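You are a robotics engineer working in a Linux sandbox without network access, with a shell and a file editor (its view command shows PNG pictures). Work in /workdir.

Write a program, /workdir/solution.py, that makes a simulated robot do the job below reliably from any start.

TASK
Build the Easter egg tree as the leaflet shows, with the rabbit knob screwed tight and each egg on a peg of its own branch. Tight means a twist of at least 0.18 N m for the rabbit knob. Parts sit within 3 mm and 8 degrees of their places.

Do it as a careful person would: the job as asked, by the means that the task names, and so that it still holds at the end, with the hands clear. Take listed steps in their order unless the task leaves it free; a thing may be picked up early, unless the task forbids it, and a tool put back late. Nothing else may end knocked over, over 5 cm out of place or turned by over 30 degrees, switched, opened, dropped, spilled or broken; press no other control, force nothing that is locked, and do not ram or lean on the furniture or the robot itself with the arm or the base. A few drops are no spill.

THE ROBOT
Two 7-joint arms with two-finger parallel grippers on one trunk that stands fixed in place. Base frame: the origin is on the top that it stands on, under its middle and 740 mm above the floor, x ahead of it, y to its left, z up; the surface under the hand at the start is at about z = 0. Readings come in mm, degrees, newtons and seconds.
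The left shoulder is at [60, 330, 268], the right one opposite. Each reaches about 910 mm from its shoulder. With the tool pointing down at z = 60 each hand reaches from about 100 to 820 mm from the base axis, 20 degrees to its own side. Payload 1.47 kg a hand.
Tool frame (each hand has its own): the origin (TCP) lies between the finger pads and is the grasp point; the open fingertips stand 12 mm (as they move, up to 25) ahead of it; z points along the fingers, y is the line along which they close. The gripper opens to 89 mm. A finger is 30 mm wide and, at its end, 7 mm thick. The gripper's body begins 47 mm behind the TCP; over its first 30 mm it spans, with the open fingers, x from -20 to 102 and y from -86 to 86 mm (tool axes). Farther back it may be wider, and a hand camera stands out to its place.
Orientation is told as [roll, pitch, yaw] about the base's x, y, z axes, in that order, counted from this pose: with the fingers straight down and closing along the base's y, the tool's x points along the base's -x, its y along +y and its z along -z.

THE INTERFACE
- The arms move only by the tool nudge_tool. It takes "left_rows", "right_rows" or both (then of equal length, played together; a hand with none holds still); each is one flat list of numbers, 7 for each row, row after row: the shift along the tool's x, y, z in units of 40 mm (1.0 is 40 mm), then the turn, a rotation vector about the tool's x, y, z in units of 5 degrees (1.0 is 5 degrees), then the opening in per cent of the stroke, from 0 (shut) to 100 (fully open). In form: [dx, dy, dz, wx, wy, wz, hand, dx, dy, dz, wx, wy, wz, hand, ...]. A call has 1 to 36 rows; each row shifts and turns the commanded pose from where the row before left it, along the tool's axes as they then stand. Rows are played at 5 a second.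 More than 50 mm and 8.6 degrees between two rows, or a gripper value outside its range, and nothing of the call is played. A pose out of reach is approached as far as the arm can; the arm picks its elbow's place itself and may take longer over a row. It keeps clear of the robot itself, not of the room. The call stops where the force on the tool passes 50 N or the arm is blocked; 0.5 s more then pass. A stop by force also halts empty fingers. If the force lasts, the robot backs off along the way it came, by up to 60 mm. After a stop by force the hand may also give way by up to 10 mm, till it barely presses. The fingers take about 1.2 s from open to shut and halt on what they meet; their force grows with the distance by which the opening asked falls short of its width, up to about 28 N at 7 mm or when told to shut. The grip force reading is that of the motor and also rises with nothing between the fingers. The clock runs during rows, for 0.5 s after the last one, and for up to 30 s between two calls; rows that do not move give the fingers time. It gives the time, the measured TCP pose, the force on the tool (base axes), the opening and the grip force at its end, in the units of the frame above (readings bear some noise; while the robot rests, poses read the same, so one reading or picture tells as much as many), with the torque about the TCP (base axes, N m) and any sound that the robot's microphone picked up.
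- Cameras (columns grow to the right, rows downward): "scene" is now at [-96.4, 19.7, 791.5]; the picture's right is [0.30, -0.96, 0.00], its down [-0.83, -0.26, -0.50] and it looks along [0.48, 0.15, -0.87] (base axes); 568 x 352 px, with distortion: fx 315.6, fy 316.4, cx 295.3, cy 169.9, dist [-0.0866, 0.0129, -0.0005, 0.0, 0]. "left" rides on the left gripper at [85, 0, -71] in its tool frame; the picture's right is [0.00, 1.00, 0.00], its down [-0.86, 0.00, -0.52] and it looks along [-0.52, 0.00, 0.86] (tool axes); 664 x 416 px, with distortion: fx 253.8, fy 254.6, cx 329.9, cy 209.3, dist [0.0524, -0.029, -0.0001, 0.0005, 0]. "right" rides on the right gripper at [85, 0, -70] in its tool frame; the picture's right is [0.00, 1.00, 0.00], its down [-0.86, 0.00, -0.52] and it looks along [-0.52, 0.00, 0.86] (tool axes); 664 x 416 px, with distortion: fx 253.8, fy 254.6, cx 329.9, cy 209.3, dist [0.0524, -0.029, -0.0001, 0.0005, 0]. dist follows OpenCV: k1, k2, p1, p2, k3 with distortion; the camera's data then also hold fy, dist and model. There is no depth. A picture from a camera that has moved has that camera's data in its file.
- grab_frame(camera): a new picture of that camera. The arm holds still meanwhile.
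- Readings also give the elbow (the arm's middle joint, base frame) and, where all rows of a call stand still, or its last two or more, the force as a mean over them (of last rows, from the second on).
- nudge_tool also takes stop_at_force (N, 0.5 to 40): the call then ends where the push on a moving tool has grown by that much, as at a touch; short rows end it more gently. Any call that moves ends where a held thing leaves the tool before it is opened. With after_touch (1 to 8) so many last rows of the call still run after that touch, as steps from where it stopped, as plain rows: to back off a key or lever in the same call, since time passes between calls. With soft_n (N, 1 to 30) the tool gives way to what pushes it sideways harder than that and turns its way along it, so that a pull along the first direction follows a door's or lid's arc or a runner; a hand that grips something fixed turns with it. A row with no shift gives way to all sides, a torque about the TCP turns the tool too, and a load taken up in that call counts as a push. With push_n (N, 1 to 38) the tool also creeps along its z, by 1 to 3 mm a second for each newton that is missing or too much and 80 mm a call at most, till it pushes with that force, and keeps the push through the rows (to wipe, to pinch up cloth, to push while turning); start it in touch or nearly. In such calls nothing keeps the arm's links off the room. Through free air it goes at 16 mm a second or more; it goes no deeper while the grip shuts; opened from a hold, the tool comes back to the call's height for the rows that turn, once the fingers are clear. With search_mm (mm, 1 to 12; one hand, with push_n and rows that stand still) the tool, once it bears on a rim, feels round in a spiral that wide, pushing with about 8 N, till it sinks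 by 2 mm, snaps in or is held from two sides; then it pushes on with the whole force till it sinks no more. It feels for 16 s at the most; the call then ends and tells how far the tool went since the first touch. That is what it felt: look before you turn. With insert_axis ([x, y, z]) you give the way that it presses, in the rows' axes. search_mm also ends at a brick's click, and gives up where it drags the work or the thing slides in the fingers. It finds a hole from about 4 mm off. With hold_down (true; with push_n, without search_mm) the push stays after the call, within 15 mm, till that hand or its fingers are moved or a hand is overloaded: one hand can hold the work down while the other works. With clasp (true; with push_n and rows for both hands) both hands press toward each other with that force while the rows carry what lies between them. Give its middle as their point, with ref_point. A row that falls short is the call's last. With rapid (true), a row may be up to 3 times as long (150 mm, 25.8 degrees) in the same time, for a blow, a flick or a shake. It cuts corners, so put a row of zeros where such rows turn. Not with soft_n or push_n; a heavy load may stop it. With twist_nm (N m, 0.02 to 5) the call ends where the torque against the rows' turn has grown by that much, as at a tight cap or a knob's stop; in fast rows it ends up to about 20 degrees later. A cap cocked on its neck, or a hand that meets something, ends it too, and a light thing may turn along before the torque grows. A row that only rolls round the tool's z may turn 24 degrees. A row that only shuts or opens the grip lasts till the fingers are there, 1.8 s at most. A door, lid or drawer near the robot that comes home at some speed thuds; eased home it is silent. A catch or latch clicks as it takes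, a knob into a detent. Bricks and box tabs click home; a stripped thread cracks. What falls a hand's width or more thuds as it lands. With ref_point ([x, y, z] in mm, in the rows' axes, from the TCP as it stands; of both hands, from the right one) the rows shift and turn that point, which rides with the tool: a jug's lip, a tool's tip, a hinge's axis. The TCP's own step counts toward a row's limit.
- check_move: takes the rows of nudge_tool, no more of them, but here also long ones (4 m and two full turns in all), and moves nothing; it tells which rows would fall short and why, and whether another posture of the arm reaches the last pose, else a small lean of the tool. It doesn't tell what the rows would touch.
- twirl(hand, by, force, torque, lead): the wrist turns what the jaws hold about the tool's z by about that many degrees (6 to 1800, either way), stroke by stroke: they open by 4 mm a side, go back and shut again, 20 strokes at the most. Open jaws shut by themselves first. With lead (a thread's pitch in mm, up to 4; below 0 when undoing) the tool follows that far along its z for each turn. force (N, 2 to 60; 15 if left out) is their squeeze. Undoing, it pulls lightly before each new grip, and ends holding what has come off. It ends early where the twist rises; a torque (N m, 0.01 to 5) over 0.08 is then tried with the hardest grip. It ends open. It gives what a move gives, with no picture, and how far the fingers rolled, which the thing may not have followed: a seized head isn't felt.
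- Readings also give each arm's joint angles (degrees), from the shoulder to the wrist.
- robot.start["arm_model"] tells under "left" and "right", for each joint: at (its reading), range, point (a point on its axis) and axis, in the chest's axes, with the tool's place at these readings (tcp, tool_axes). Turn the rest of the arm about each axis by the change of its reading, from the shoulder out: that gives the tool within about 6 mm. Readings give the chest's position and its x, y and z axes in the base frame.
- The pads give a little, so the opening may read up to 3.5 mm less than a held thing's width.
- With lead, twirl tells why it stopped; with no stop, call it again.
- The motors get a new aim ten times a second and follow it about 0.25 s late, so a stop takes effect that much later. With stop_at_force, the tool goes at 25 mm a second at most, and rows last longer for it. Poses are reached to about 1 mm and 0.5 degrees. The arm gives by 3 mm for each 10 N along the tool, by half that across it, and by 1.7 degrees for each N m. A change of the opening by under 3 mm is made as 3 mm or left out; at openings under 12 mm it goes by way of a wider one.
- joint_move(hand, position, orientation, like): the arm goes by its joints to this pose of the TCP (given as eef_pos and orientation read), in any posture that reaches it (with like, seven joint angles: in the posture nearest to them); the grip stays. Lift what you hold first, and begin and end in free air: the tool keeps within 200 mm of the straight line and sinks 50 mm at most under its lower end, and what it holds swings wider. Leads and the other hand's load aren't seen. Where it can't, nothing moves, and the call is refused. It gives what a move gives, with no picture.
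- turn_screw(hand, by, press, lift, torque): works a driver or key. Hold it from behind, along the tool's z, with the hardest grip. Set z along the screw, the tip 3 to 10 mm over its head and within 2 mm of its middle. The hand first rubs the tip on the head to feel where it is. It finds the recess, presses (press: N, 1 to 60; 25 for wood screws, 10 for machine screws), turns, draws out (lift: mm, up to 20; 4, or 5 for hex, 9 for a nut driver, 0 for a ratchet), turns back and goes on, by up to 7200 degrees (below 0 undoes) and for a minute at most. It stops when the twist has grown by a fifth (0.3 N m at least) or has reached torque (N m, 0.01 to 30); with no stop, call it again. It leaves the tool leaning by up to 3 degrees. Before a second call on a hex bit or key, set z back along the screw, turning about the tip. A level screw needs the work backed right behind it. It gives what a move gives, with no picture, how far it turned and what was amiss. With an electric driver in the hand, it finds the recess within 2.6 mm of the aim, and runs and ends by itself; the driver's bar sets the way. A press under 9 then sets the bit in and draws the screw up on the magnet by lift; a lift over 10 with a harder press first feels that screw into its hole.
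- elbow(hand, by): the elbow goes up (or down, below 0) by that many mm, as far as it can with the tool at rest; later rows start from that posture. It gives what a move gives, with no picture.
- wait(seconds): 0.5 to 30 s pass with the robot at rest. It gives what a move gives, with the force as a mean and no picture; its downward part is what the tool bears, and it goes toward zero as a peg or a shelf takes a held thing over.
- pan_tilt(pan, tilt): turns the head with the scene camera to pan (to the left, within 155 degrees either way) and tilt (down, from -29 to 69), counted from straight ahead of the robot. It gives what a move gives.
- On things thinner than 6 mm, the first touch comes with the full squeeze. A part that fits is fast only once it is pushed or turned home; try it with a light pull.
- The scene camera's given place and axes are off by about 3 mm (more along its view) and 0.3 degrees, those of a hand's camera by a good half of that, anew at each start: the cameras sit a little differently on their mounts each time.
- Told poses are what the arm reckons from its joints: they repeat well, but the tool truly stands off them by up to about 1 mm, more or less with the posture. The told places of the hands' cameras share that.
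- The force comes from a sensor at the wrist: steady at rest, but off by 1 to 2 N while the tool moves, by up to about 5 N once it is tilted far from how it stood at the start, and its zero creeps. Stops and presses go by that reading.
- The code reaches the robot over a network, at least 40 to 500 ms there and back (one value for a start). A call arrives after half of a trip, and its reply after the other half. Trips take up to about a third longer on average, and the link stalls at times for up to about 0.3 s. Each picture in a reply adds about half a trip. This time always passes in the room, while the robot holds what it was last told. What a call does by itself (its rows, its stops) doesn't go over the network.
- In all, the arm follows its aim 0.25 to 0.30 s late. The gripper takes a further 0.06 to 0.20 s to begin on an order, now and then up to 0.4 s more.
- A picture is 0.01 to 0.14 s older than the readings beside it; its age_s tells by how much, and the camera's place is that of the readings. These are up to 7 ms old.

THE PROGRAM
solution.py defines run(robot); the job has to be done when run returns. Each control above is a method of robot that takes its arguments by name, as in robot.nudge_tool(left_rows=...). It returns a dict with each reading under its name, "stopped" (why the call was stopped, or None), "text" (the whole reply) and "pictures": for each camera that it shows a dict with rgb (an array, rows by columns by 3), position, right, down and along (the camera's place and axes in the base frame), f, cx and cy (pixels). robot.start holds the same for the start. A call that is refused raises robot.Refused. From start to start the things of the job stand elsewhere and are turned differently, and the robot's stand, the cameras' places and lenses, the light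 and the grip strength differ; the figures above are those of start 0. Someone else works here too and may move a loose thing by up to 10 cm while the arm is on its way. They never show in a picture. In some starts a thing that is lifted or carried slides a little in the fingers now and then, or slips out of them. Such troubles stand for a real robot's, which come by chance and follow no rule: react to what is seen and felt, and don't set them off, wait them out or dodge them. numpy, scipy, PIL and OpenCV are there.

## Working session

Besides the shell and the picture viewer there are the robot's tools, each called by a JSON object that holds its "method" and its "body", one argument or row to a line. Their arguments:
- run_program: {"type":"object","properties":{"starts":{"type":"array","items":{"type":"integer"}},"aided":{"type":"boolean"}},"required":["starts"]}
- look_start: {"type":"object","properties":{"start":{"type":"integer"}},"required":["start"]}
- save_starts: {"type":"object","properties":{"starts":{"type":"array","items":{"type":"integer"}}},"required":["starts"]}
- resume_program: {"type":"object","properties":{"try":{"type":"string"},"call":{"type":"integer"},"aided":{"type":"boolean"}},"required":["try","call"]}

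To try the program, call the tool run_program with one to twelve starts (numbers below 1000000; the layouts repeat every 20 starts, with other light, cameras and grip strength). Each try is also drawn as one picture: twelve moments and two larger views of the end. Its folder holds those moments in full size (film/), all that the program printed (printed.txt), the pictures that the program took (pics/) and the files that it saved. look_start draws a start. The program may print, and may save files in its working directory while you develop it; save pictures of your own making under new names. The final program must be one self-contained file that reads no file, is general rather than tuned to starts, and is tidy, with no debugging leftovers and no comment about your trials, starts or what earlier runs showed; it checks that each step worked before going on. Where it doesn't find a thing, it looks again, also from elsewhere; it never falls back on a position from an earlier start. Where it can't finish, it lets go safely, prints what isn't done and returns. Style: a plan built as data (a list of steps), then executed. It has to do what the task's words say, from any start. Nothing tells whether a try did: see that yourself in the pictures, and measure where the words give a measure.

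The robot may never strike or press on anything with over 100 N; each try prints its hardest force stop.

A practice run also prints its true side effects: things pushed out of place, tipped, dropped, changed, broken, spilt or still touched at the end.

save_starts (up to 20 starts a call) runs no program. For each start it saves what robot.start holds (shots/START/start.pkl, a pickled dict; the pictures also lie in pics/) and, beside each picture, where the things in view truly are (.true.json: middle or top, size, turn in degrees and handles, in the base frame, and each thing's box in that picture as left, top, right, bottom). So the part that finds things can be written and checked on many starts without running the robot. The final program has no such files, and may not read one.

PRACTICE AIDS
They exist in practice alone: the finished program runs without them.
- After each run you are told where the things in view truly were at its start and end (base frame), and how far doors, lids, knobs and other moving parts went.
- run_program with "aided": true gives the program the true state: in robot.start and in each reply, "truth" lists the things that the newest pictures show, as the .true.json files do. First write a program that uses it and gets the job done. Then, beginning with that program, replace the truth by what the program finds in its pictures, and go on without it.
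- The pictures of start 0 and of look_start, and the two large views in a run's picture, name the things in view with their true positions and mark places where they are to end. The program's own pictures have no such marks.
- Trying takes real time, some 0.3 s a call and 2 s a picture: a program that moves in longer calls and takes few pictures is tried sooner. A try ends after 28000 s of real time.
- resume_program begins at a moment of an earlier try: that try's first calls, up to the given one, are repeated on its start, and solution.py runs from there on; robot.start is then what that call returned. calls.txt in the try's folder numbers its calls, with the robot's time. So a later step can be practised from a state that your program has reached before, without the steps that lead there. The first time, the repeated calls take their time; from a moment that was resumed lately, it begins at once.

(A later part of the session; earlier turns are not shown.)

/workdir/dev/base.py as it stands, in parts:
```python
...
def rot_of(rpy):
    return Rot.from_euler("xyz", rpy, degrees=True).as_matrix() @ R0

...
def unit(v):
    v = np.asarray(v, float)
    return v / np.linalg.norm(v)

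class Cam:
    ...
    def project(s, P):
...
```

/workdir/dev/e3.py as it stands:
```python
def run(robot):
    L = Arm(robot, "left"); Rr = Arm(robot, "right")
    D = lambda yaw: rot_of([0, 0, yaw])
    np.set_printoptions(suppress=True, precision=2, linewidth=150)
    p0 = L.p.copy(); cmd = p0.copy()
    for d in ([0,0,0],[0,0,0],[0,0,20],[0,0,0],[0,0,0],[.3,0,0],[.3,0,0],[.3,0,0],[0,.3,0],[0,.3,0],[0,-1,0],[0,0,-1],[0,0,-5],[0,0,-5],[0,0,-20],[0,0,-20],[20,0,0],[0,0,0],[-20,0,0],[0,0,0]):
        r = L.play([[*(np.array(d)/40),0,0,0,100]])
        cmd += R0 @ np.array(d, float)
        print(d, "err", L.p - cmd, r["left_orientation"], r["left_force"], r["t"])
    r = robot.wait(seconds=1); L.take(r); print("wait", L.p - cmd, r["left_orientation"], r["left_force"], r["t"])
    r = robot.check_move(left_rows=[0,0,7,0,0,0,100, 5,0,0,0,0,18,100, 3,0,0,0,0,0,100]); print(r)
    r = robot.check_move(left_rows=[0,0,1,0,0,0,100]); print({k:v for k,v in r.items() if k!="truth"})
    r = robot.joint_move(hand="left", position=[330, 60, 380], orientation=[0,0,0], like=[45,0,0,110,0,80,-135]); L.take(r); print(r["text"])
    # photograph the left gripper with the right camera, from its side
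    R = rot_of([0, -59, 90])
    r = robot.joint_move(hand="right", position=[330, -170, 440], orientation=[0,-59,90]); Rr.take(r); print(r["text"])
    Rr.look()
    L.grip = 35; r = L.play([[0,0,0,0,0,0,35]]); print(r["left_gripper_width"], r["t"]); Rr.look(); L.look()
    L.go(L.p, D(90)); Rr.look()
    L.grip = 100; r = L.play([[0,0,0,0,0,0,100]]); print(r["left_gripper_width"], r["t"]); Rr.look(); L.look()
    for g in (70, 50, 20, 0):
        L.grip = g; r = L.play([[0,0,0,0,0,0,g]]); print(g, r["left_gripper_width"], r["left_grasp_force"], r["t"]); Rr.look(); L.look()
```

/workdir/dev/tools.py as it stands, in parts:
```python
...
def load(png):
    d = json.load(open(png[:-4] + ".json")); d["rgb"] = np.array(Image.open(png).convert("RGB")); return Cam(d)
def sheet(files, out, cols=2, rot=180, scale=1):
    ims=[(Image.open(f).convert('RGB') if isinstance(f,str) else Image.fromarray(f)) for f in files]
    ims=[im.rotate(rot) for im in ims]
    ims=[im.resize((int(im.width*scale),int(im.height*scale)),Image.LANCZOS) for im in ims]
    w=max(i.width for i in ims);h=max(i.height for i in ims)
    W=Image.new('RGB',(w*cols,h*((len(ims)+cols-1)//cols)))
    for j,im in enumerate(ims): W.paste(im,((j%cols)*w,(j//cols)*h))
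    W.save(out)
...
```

View /workdir/pics/a.png

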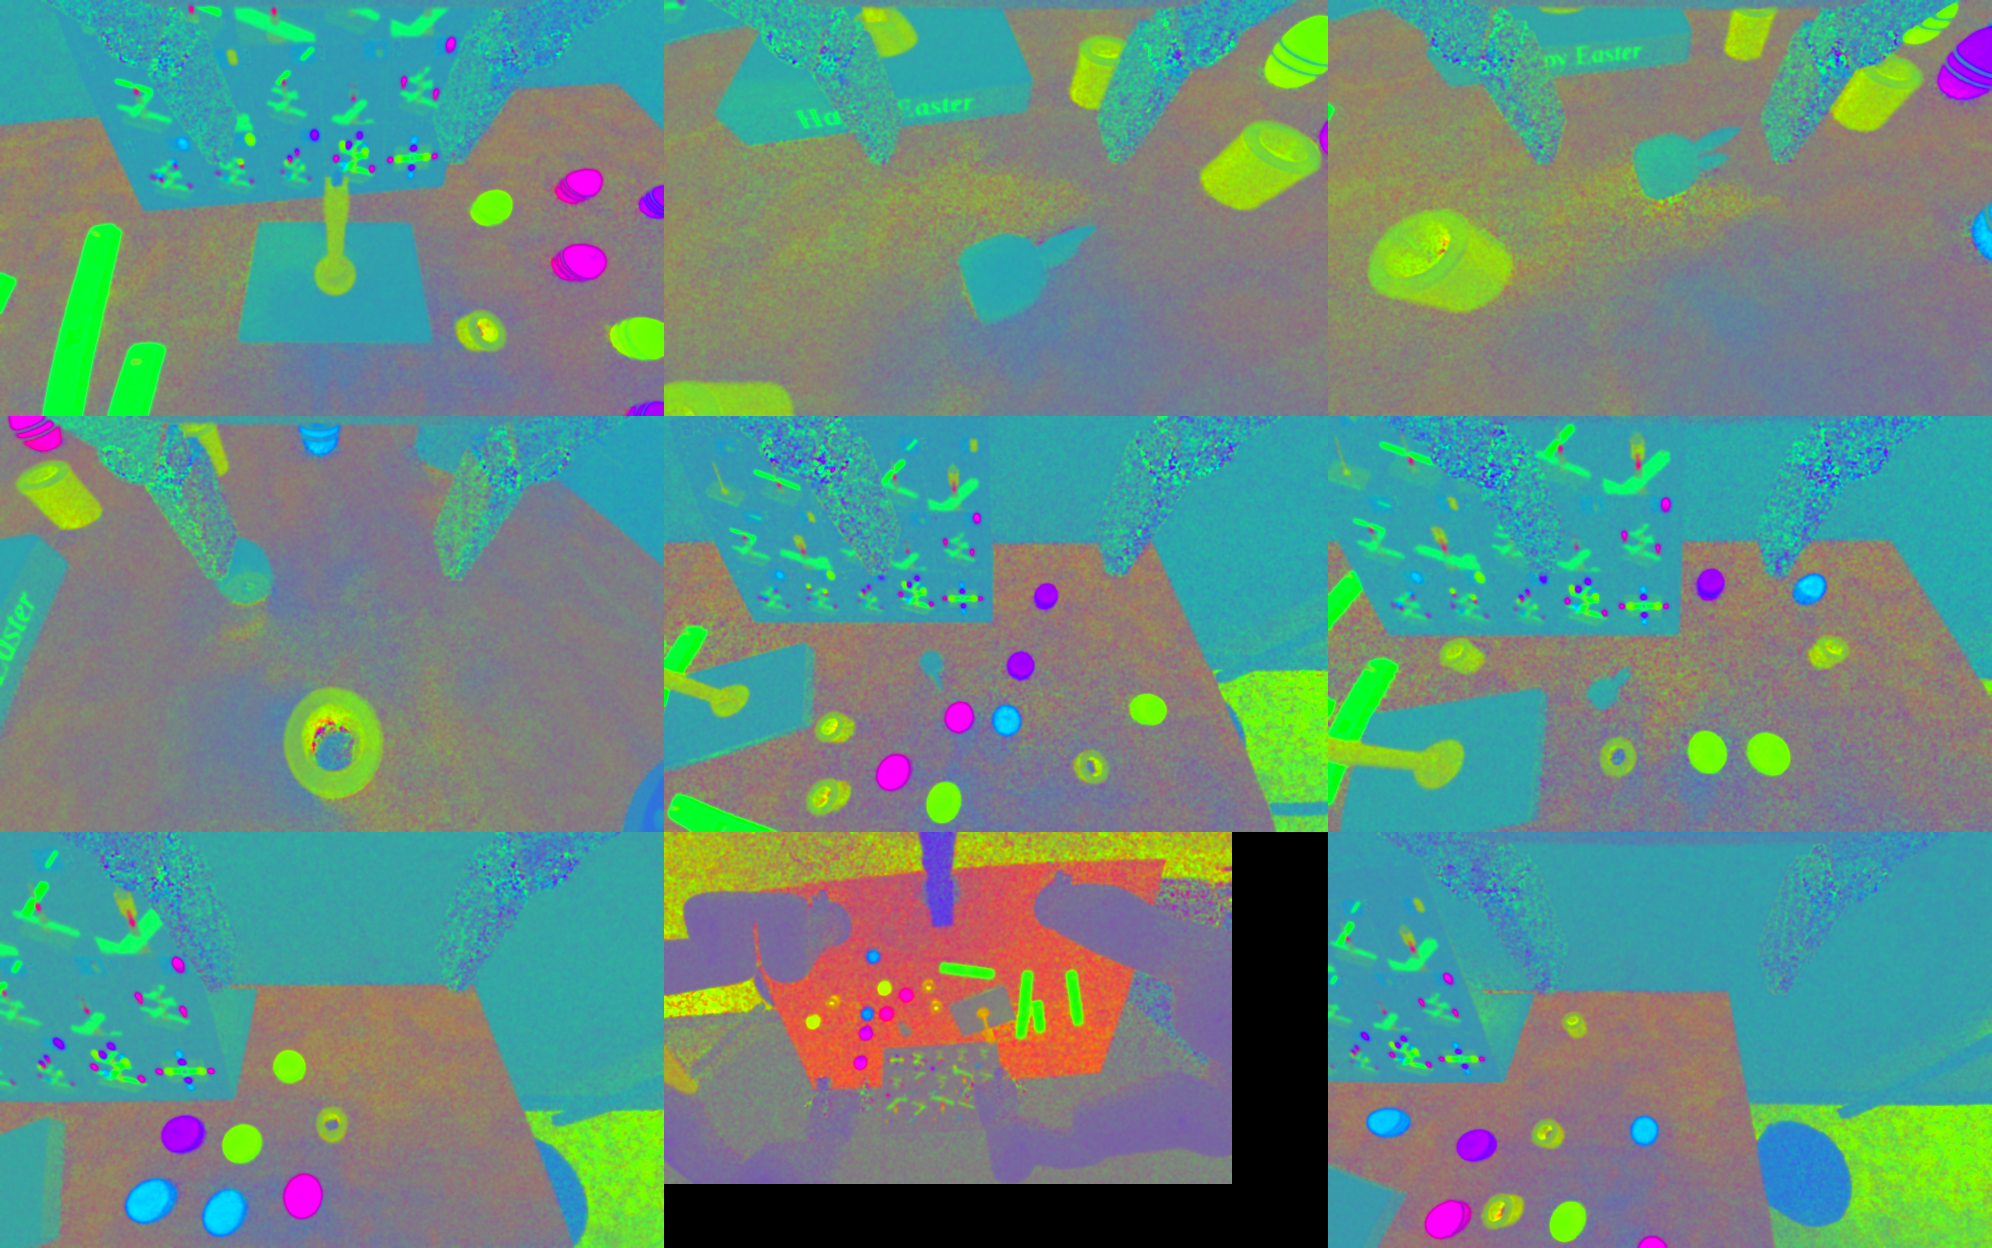

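```bash
cd /workdir/dev; cat > t_fing.py <<'EOF'
from tools import *
np.set_printoptions(suppress=True,precision=2,linewidth=160)
for i in range(0,20,3):
    st=pickle.load(open(f'../shots/{i}/start.pkl','rb'))
    for s in ('left','right'):
        c=Cam(st['pictures'][s]);p=np.array(st[s+'_eef_pos']);R=rot_of(st[s+'_orientation'])
        print(i,s,R.T@(c.pos-p),(c.R@R).ravel(),c.K.ravel()[[0,2,4,5]],c.dist)
ims=[]
for n,w in (('039',88.8),('033',30.8)):
    c=load(f'../runs/006_start0/pics/{n}_left.png')
    R=rot_of([0,0,90 if n=='039' else 0]);p=c.pos-R@np.array([85.3,0,-70.6])
    S=5
    im=cv2.resize(np.clip(255*(c.rgb/255.)**0.6,0,255).astype(np.uint8),None,fx=S,fy=S,interpolation=cv2.INTER_CUBIC)
    tip=12+55*(math.sqrt(1-(0.6448-(88.8-w)/110)**2)-.7644)
    for sg in (-1,1):
        for (y0,y1,z0,z1) in ((0,7,tip-40,tip),(0,12,tip-40,tip-8)):
            V=np.array([[x,sg*(w/2+y),z] for x in (-15,15) for y in (y0,y1) for z in (z0,z1)])
            uv=(c.project(V@R.T+p)+.5)*S-.5
            for a in range(8):
                for b in range(a):
                    if bin(a^b).count('1')==1: cv2.line(im,tuple(uv[a].astype(int)),tuple(uv[b].astype(int)),(255,0,0),1)
    ims.append(im[220*S:416*S,(330 if w>50 else 230)*S:(530 if w>50 else 430)*S])
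sheet(ims,'../pics/a.png',2)
EOF
python3 t_fing.py
```

```text
0 left [ 85.9   0.2 -70.9] [-0.    1.    0.   -0.86 -0.   -0.52 -0.52 -0.    0.86] [253.8 329.9 254.6 209.3] [ 0.05 -0.03 -0.    0.    0.  ]
0 right [ 85.9   -0.35 -71.  ] [-0.    1.    0.   -0.86 -0.   -0.52 -0.52 -0.    0.86] [253.8 329.9 254.6 209.3] [ 0.05 -0.03 -0.    0.    0.  ]
3 left [ 84.5   0.5 -70.9] [-0.    1.    0.   -0.86 -0.   -0.52 -0.52 -0.    0.86] [253.8 329.9 254.6 209.3] [ 0.05 -0.03 -0.    0.    0.  ]
3 right [ 84.92   0.6  -71.05] [-0.    1.    0.   -0.86  0.   -0.52 -0.52 -0.    0.86] [253.8 329.9 254.6 209.3] [ 0.05 -0.03 -0.    0.    0.  ]
6 left [ 85.58  -0.38 -70.95] [-0.    1.    0.   -0.86  0.   -0.52 -0.52 -0.    0.86] [253.8 329.9 254.6 209.3] [ 0.05 -0.03 -0.    0.    0.  ]
6 right [ 85.25  -0.13 -71.1 ] [-0.    1.    0.   -0.86  0.   -0.52 -0.52 -0.    0.86] [253.8 329.9 254.6 209.3] [ 0.05 -0.03 -0.    0.    0.  ]
9 left [ 85.6   0.4 -70.4] [-0.    1.   -0.   -0.86 -0.   -0.52 -0.52  0.    0.86] [253.8 329.9 254.6 209.3] [ 0.05 -0.03 -0.    0.    0.  ]
9 right [ 85.3   0.  -70.9] [ 0.    1.    0.   -0.86  0.   -0.52 -0.52 -0.    0.86] [253.8 329.9 254.6 209.3] [ 0.05 -0.03 -0.    0.    0.  ]
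12 left [ 85.8  -0.1 -70.6] [ 0.    1.    0.   -0.86  0.   -0.52 -0.52 -0.    0.86] [253.8 329.9 254.6 209.3] [ 0.05 -0.03 -0.    0.    0.  ]
12 right [ 85.58  -0.57 -71.25] [ 0.    1.    0.   -0.86  0.   -0.52 -0.52 -0.    0.86] [253.8 329.9 254.6 209.3] [ 0.05 -0.03 -0.    0.    0.  ]
15 left [ 85.66   0.17 -70.6 ] [-0.    1.    0.   -0.86 -0.   -0.52 -0.52 -0.    0.86] [253.8 329.9 254.6 209.3] [ 0.05 -0.03 -0.    0.    0.  ]
15 right [ 85.6   0.3 -71. ] [-0.    1.    0.   -0.86 -0.   -0.52 -0.52 -0.    0.86] [253.8 329.9 254.6 209.3] [ 0.05 -0.03 -0.    0.    0.  ]
18 left [ 85.4  -0.6 -71. ] [-0.    1.   -0.   -0.86 -0.   -0.52 -0.52  0.    0.86] [253.8 329.9 254.6 209.3] [ 0.05 -0.03 -0.    0.    0.  ]
18 right [ 85.08  -0.75 -70.95] [-0.    1.   -0.   -0.86 -0.   -0.52 -0.52  0.    0.86] [253.8 329.9 254.6 209.3] [ 0.05 -0.03 -0.    0.    0.  ]
```

View /workdir/pics/a.png

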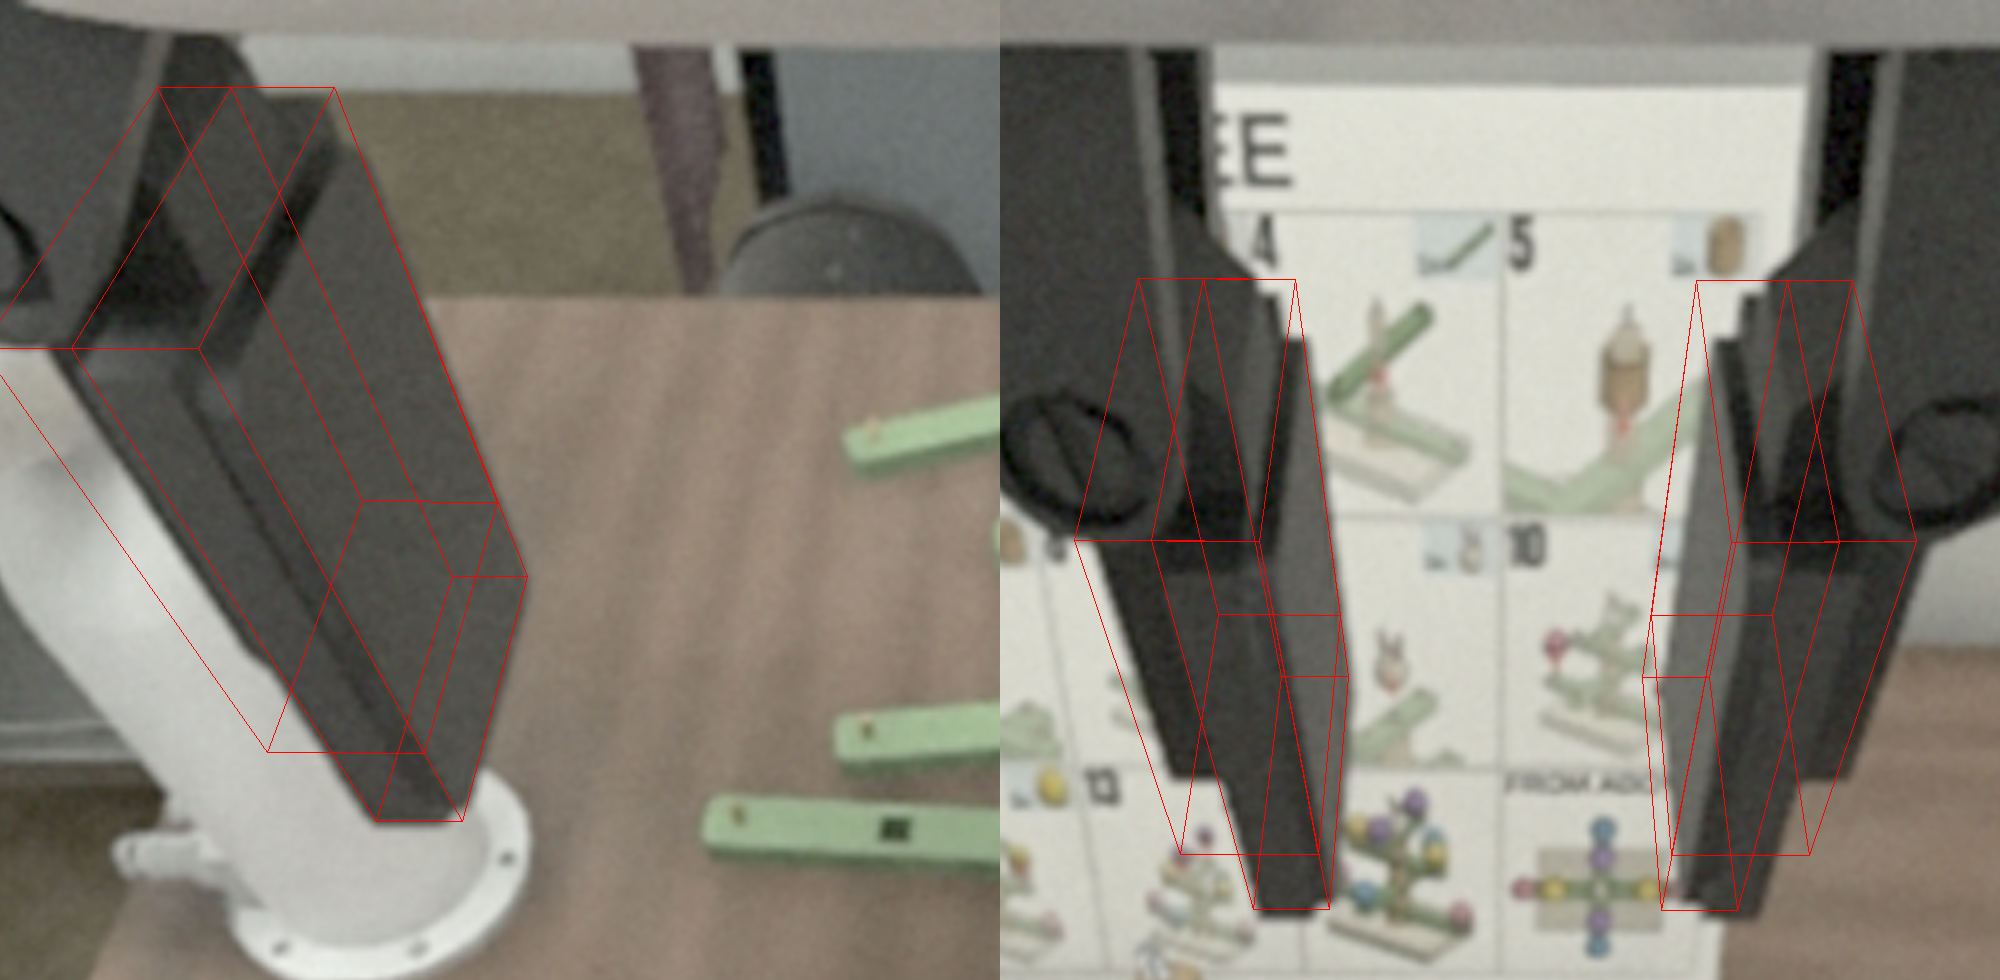

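```bash
cd /workdir/dev; cat > t_fing2.py <<'EOF'
from tools import *
np.set_printoptions(suppress=True,precision=2,linewidth=180)
def edges(img,uv,n,reach=5):
    s=np.arange(-reach-1,reach+1.01,.25)
    t=np.stack([-n[:,1],n[:,0]],1)
    prof=0
    for k in (-1,0,1):
        p=(uv[:,None]+k*t[:,None]+s[None,:,None]*n[:,None]).astype(np.float32)
        prof=prof+cv2.remap(img,p[...,0],p[...,1],cv2.INTER_CUBIC)/3
    g=(prof[:,4:]-prof[:,:-4]).sum(-1);sg=s[2:-2]
    i=np.clip(g.argmax(1),1,len(sg)-2);r=np.arange(len(i))
    a,b,c=g[r,i-1],g[r,i],g[r,i+1]
    return sg[i]+.25*.5*(a-c)/np.minimum(a-2*b+c,-1e-6),b
E=[((-15,44.4,-14),(-15,44.4,9),1),((-12,44.4,12),(11,44.4,12),1),((15,51.4,10.5),(15,51.4,5),1),((15,46.7,12),(15,50,12),1),((15,51.4,-2),(15,51.4,-20),1)]
rows=[]
for i in range(20):
    st=pickle.load(open(f'../shots/{i}/start.pkl','rb'))
    for s in ('left','right'):
        c=Cam(st['pictures'][s]);p=np.array(st[s+'_eef_pos']);R=rot_of(st[s+'_orientation'])
        told=R.T@(c.pos-p);Rt=c.R@R
        a=math.radians(31.15)
        c.pos=np.array([85.3,0,-70.9]);c.R=np.array([[0,1,0],[-math.cos(a),0,-math.sin(a)],[-math.sin(a),0,math.cos(a)]])
        img=cv2.GaussianBlur(c.rgb.astype(np.float32),(0,0),.6);out=[]
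        for sg in (-1,1):
            mid=c.project(np.array([0,sg*47,0.]))
            for A,B,_ in E:
                X=np.linspace(A,B,12)*[1,sg,1];uv=c.project(X);t=unit(uv[-1]-uv[0]);n=np.array([-t[1],t[0]])
                if n@(uv[6]-mid)<0:n=-n
                d,g=edges(img,uv,np.tile(n,(12,1)));out.append(np.median(d))
        print(i,s[0],told,Rot.from_matrix(Rt.T@c.R).as_rotvec(degrees=True),np.array(out),st[s+'_gripper_width']);rows.append(np.r_[told,Rot.from_matrix(Rt.T@c.R).as_rotvec(degrees=True),out])
rows=np.array(rows);print(rows.mean(0));print(rows.std(0));print(np.corrcoef(rows.T)[:6,6:])
EOF
python3 t_fing2.py
```

```text
0 l [ 85.9   0.2 -70.9] [0.04 0.04 0.17] [     -5.09      -4.71 1588372.94       0.55      -4.79      -0.44      -0.19       2.53       0.56       5.11] 88.8
0 r [ 85.9   -0.35 -71.  ] [ 0.09 -0.    0.21] [     -4.31      -2.73 1914377.75       2.45      -5.28      -2.62      -1.06       4.79       1.96  415675.17] 88.8
1 l [ 84.6  -0.4 -70.7] [ 0.02 -0.01  0.02] [      -1.34       -4.66        2.74       -4.4         5.34       -2.99 -1105123.5         4.29       -4.14        2.49] 88.8
1 r [ 84.6  -0.1 -71.2] [0.   0.05 0.02] [-3.7  -4.74  5.13 -1.8   1.71  1.    0.32  0.08 -1.07  2.97] 88.8
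2 l [ 85.4  -0.5 -70.9] [-0.06  0.07  0.07] [ 1.65  1.59 -1.59 -1.09  0.74 -1.48 -1.31  1.87 -1.2   4.53] 88.7
2 r [ 85.35  -0.3  -70.9 ] [0.   0.07 0.11] [-0.52  0.06  0.42 -0.8   2.79  1.5   2.13 -1.95 -0.9   0.36] 88.7
3 l [ 84.5   0.5 -70.9] [0.01 0.09 0.03] [-0.44 -0.61 -0.14 -2.1   2.12  1.61  1.85 -1.88 -1.42  0.61] 88.7
3 r [ 84.92   0.6  -71.05] [0.04 0.11 0.02] [      -8.44 -1555843.         -2.76       -2.33       -3.44        1.75        1.08        0.04       -0.81        2.54] 88.7
4 l [ 85.9   0.1 -70.7] [-0.01  0.07 -0.08] [0.5  1.86 2.24 0.49 1.62 0.01 1.71 0.31 1.13 2.89] 88.8
4 r [ 85.6  -0.1 -70.9] [ 0.01  0.02 -0.01] [-0.32 -1.17  0.31 -2.67  2.82  0.99  0.21 -1.17 -2.4   1.35] 88.8
5 l [ 85.2    0.65 -70.8 ] [0.01 0.13 0.06] [-0.29 -0.84  1.24 -1.28  3.34 -2.91 -2.38  4.    0.04  3.18] 88.7
5 r [ 85.4   0.  -71. ] [-0.    0.07  0.11] [-2.04 -4.13  3.   -3.28  6.25 -0.85 -3.45  1.92 -0.35  4.51] 88.7
6 l [ 85.58  -0.38 -70.95] [ 0.16 -0.06  0.02] [-4.86 -0.39  1.98 -3.08  3.6   3.51 -0.28 -2.57 -9.61 -0.  ] 88.9
6 r [ 85.25  -0.13 -71.1 ] [ 0.14 -0.07  0.04] [      1.14      -0.87       0.28      -2.79       2.87      -8.76      -1.01 1745924.91      -3.72      -3.36] 88.9
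7 l [ 84.3   0.3 -70.7] [ 0.13 -0.01  0.08] [     -2.29      -2.68       3.66      -0.79 4049566.25      -1.31      -1.82       2.9       -0.85       5.87] 88.9
7 r [ 84.5    0.35 -70.8 ] [ 0.09 -0.05  0.09] [ 0.31 -0.5   0.07 -2.37  2.51 -1.22 -2.31  1.16  3.13  3.75] 88.9
8 l [ 85.6  -0.6 -70.6] [ 0.04 -0.05  0.1 ] [       2.08        0.05       -1.76       -3.95        0.83       -3.95 -3269272.75        4.08       -4.75        3.72] 88.8
8 r [ 84.9   -0.54 -71.3 ] [0.06 0.01 0.05] [-0.13 -1.99  0.14 -3.63  2.84 -1.6  -3.34  1.21 -3.62  3.75] 88.8
9 l [ 85.6   0.4 -70.4] [-0.02 -0.03  0.  ] [     -4.24      -3.07       5.39       1.23 -734071.5        1.35       2.21       0.23       1.16       2.8 ] 89.0
9 r [ 85.3   0.  -70.9] [ 0.04 -0.03 -0.04] [     -4.8  -668733.61       5.98      -4.77      -5.08      -0.78      -3.6        3.4       -3.67       5.11] 89.0
10 l [ 84.5  -0.1 -70.8] [-0.01  0.03 -0.02] [       3.64        2.38       -2.38       -1.95       -0.41 -1748765.5         0.06        4.1        -2.59       -3.46] 88.8
10 r [ 84.98   0.22 -71.05] [ 0.03  0.   -0.  ] [ 0.37 -0.89  0.39 -2.67  3.05 -1.79 -3.42  2.42 -2.95  4.84] 88.8
11 l [ 85.52  -0.5  -70.75] [-0.02  0.03  0.05] [ 0.55  3.03  0.74  2.96  3.19 -4.64 -2.79 14.75  2.18 -5.35] 88.9
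11 r [ 85.5   -0.35 -71.3 ] [-0.09  0.03 -0.03] [-1.78  0.01  1.77  0.92  4.3   3.37  4.73 -3.42  0.72 -1.16] 88.9
12 l [ 85.8  -0.1 -70.6] [ 0.1  -0.01 -0.03] [-0.11 -2.43  1.52 -3.09  3.85 -3.43 -4.68  4.78 -1.9   1.56] 88.8
12 r [ 85.58  -0.57 -71.25] [ 0.03 -0.02 -0.02] [     -2.35      -3.61       4.06      -1.82 5451706.25      -1.45      -2.11       2.71      -1.33       5.27] 88.8
13 l [ 84.7  -0.4 -70.8] [ 0.03  0.02 -0.05] [ 0.89  2.32 -0.13  1.26  2.19 -1.57  0.12  2.32  1.22  5.03] 88.8
13 r [ 84.68  -0.42 -71.05] [ 0.04  0.01 -0.09] [-1.31 -1.13  1.82 -0.86  4.36  1.01  0.73 -0.08 -1.12  1.93] 88.8
14 l [ 85.3   0.4 -70.9] [0.03 0.07 0.03] [    -3.52     -4.53      4.39     -1.55 796356.23     -1.46     -2.05      2.63     -1.22      5.27] 88.8
14 r [ 85.5    0.15 -70.8 ] [ 0.03  0.04 -0.01] [      -0.28        1.63        2.83        3.17        5.4  -3566945.62       -4.34       -1.89        2.7        -2.08] 88.8
15 l [ 85.66   0.17 -70.6 ] [0.01 0.07 0.02] [-1.27 -3.54  1.4  -4.07  3.72  1.99  0.33 -1.55 -3.71  0.85] 88.9
15 r [ 85.6   0.3 -71. ] [ 0.02 -0.03  0.03] [ 1.9  -0.33 -1.86 -4.57  0.39 -0.27 -2.57  0.08 -4.32  2.52] 88.9
16 l [ 85.   -0.6 -70.6] [ 0.07 -0.   -0.03] [-1.16  1.56  2.06  3.21  4.6  -0.12  2.94  1.1   3.33  3.6 ] 88.8
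16 r [ 85.4   -0.55 -70.5 ] [ 0.03 -0.01 -0.03] [-2.11 -0.52  5.03  3.25  1.43 -5.26 -3.2  -2.57  3.25 -3.37] 88.8
17 l [ 85.9  -0.6 -70.9] [ 0.04  0.02 -0.01] [-2.67 -4.9   3.24 -3.59  6.04  0.39 -1.19  0.69 -3.04  3.38] 88.7
17 r [ 85.3   -0.75 -71.2 ] [ 0.01 -0.03 -0.05] [     -4.83 -929574.03       5.5       -3.98      -5.11       1.27      -1.         0.43      -3.32       2.67] 88.7
18 l [ 85.4  -0.6 -71. ] [-0.09  0.02  0.06] [ -1.54  -5.3    0.44 -17.36   3.73   1.22  -2.65  -1.19 -12.     1.47] 88.8
18 r [ 85.08  -0.75 -70.95] [-0.11  0.02  0.07] [ 0.78  0.61  0.73 -0.73  3.05 -3.07 -2.85  4.27 -0.35  4.95] 88.8
19 l [ 85.7    0.55 -70.8 ] [ 0.02 -0.06 -0.1 ] [-4.06 -2.62  6.16  2.12 -5.99 -0.92  1.38  2.97  3.24  5.66] 88.8
19 r [ 85.7   0.2 -71. ] [ 0.06 -0.05 -0.07] [-3.22 -3.15  4.37 -0.63  4.85  0.91  1.2   0.16 -0.2   2.57] 88.8
[     85.28      -0.11     -70.89       0.03       0.01       0.02      -1.48  -78855.04   87570.48      -1.66  239090.52 -132893.55 -109360.72   43649.57      -1.3    10394.09]
[      0.45       0.41       0.21       0.06       0.05       0.07       2.43  295094.7   383439.28       3.42 1060737.49  613898.49  534580.48  272582.21       3.17   64896.91]
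[[-0.19  0.1   0.32  0.07 -0.13  0.05 -0.03 -0.01 -0.01  0.22]
 [-0.21 -0.12  0.01  0.12 -0.05 -0.1   0.22 -0.    0.24 -0.09]
 [ 0.17  0.22 -0.07  0.26 -0.18 -0.09 -0.26 -0.16  0.27 -0.09]
 [-0.21 -0.04  0.18  0.15  0.21  0.03 -0.02  0.32 -0.02  0.18]
 [ 0.01 -0.14  0.01  0.04 -0.12 -0.12  0.21 -0.29  0.14 -0.05]
 [ 0.02  0.14  0.59 -0.12  0.02  0.12 -0.19  0.06 -0.08  0.45]]
```

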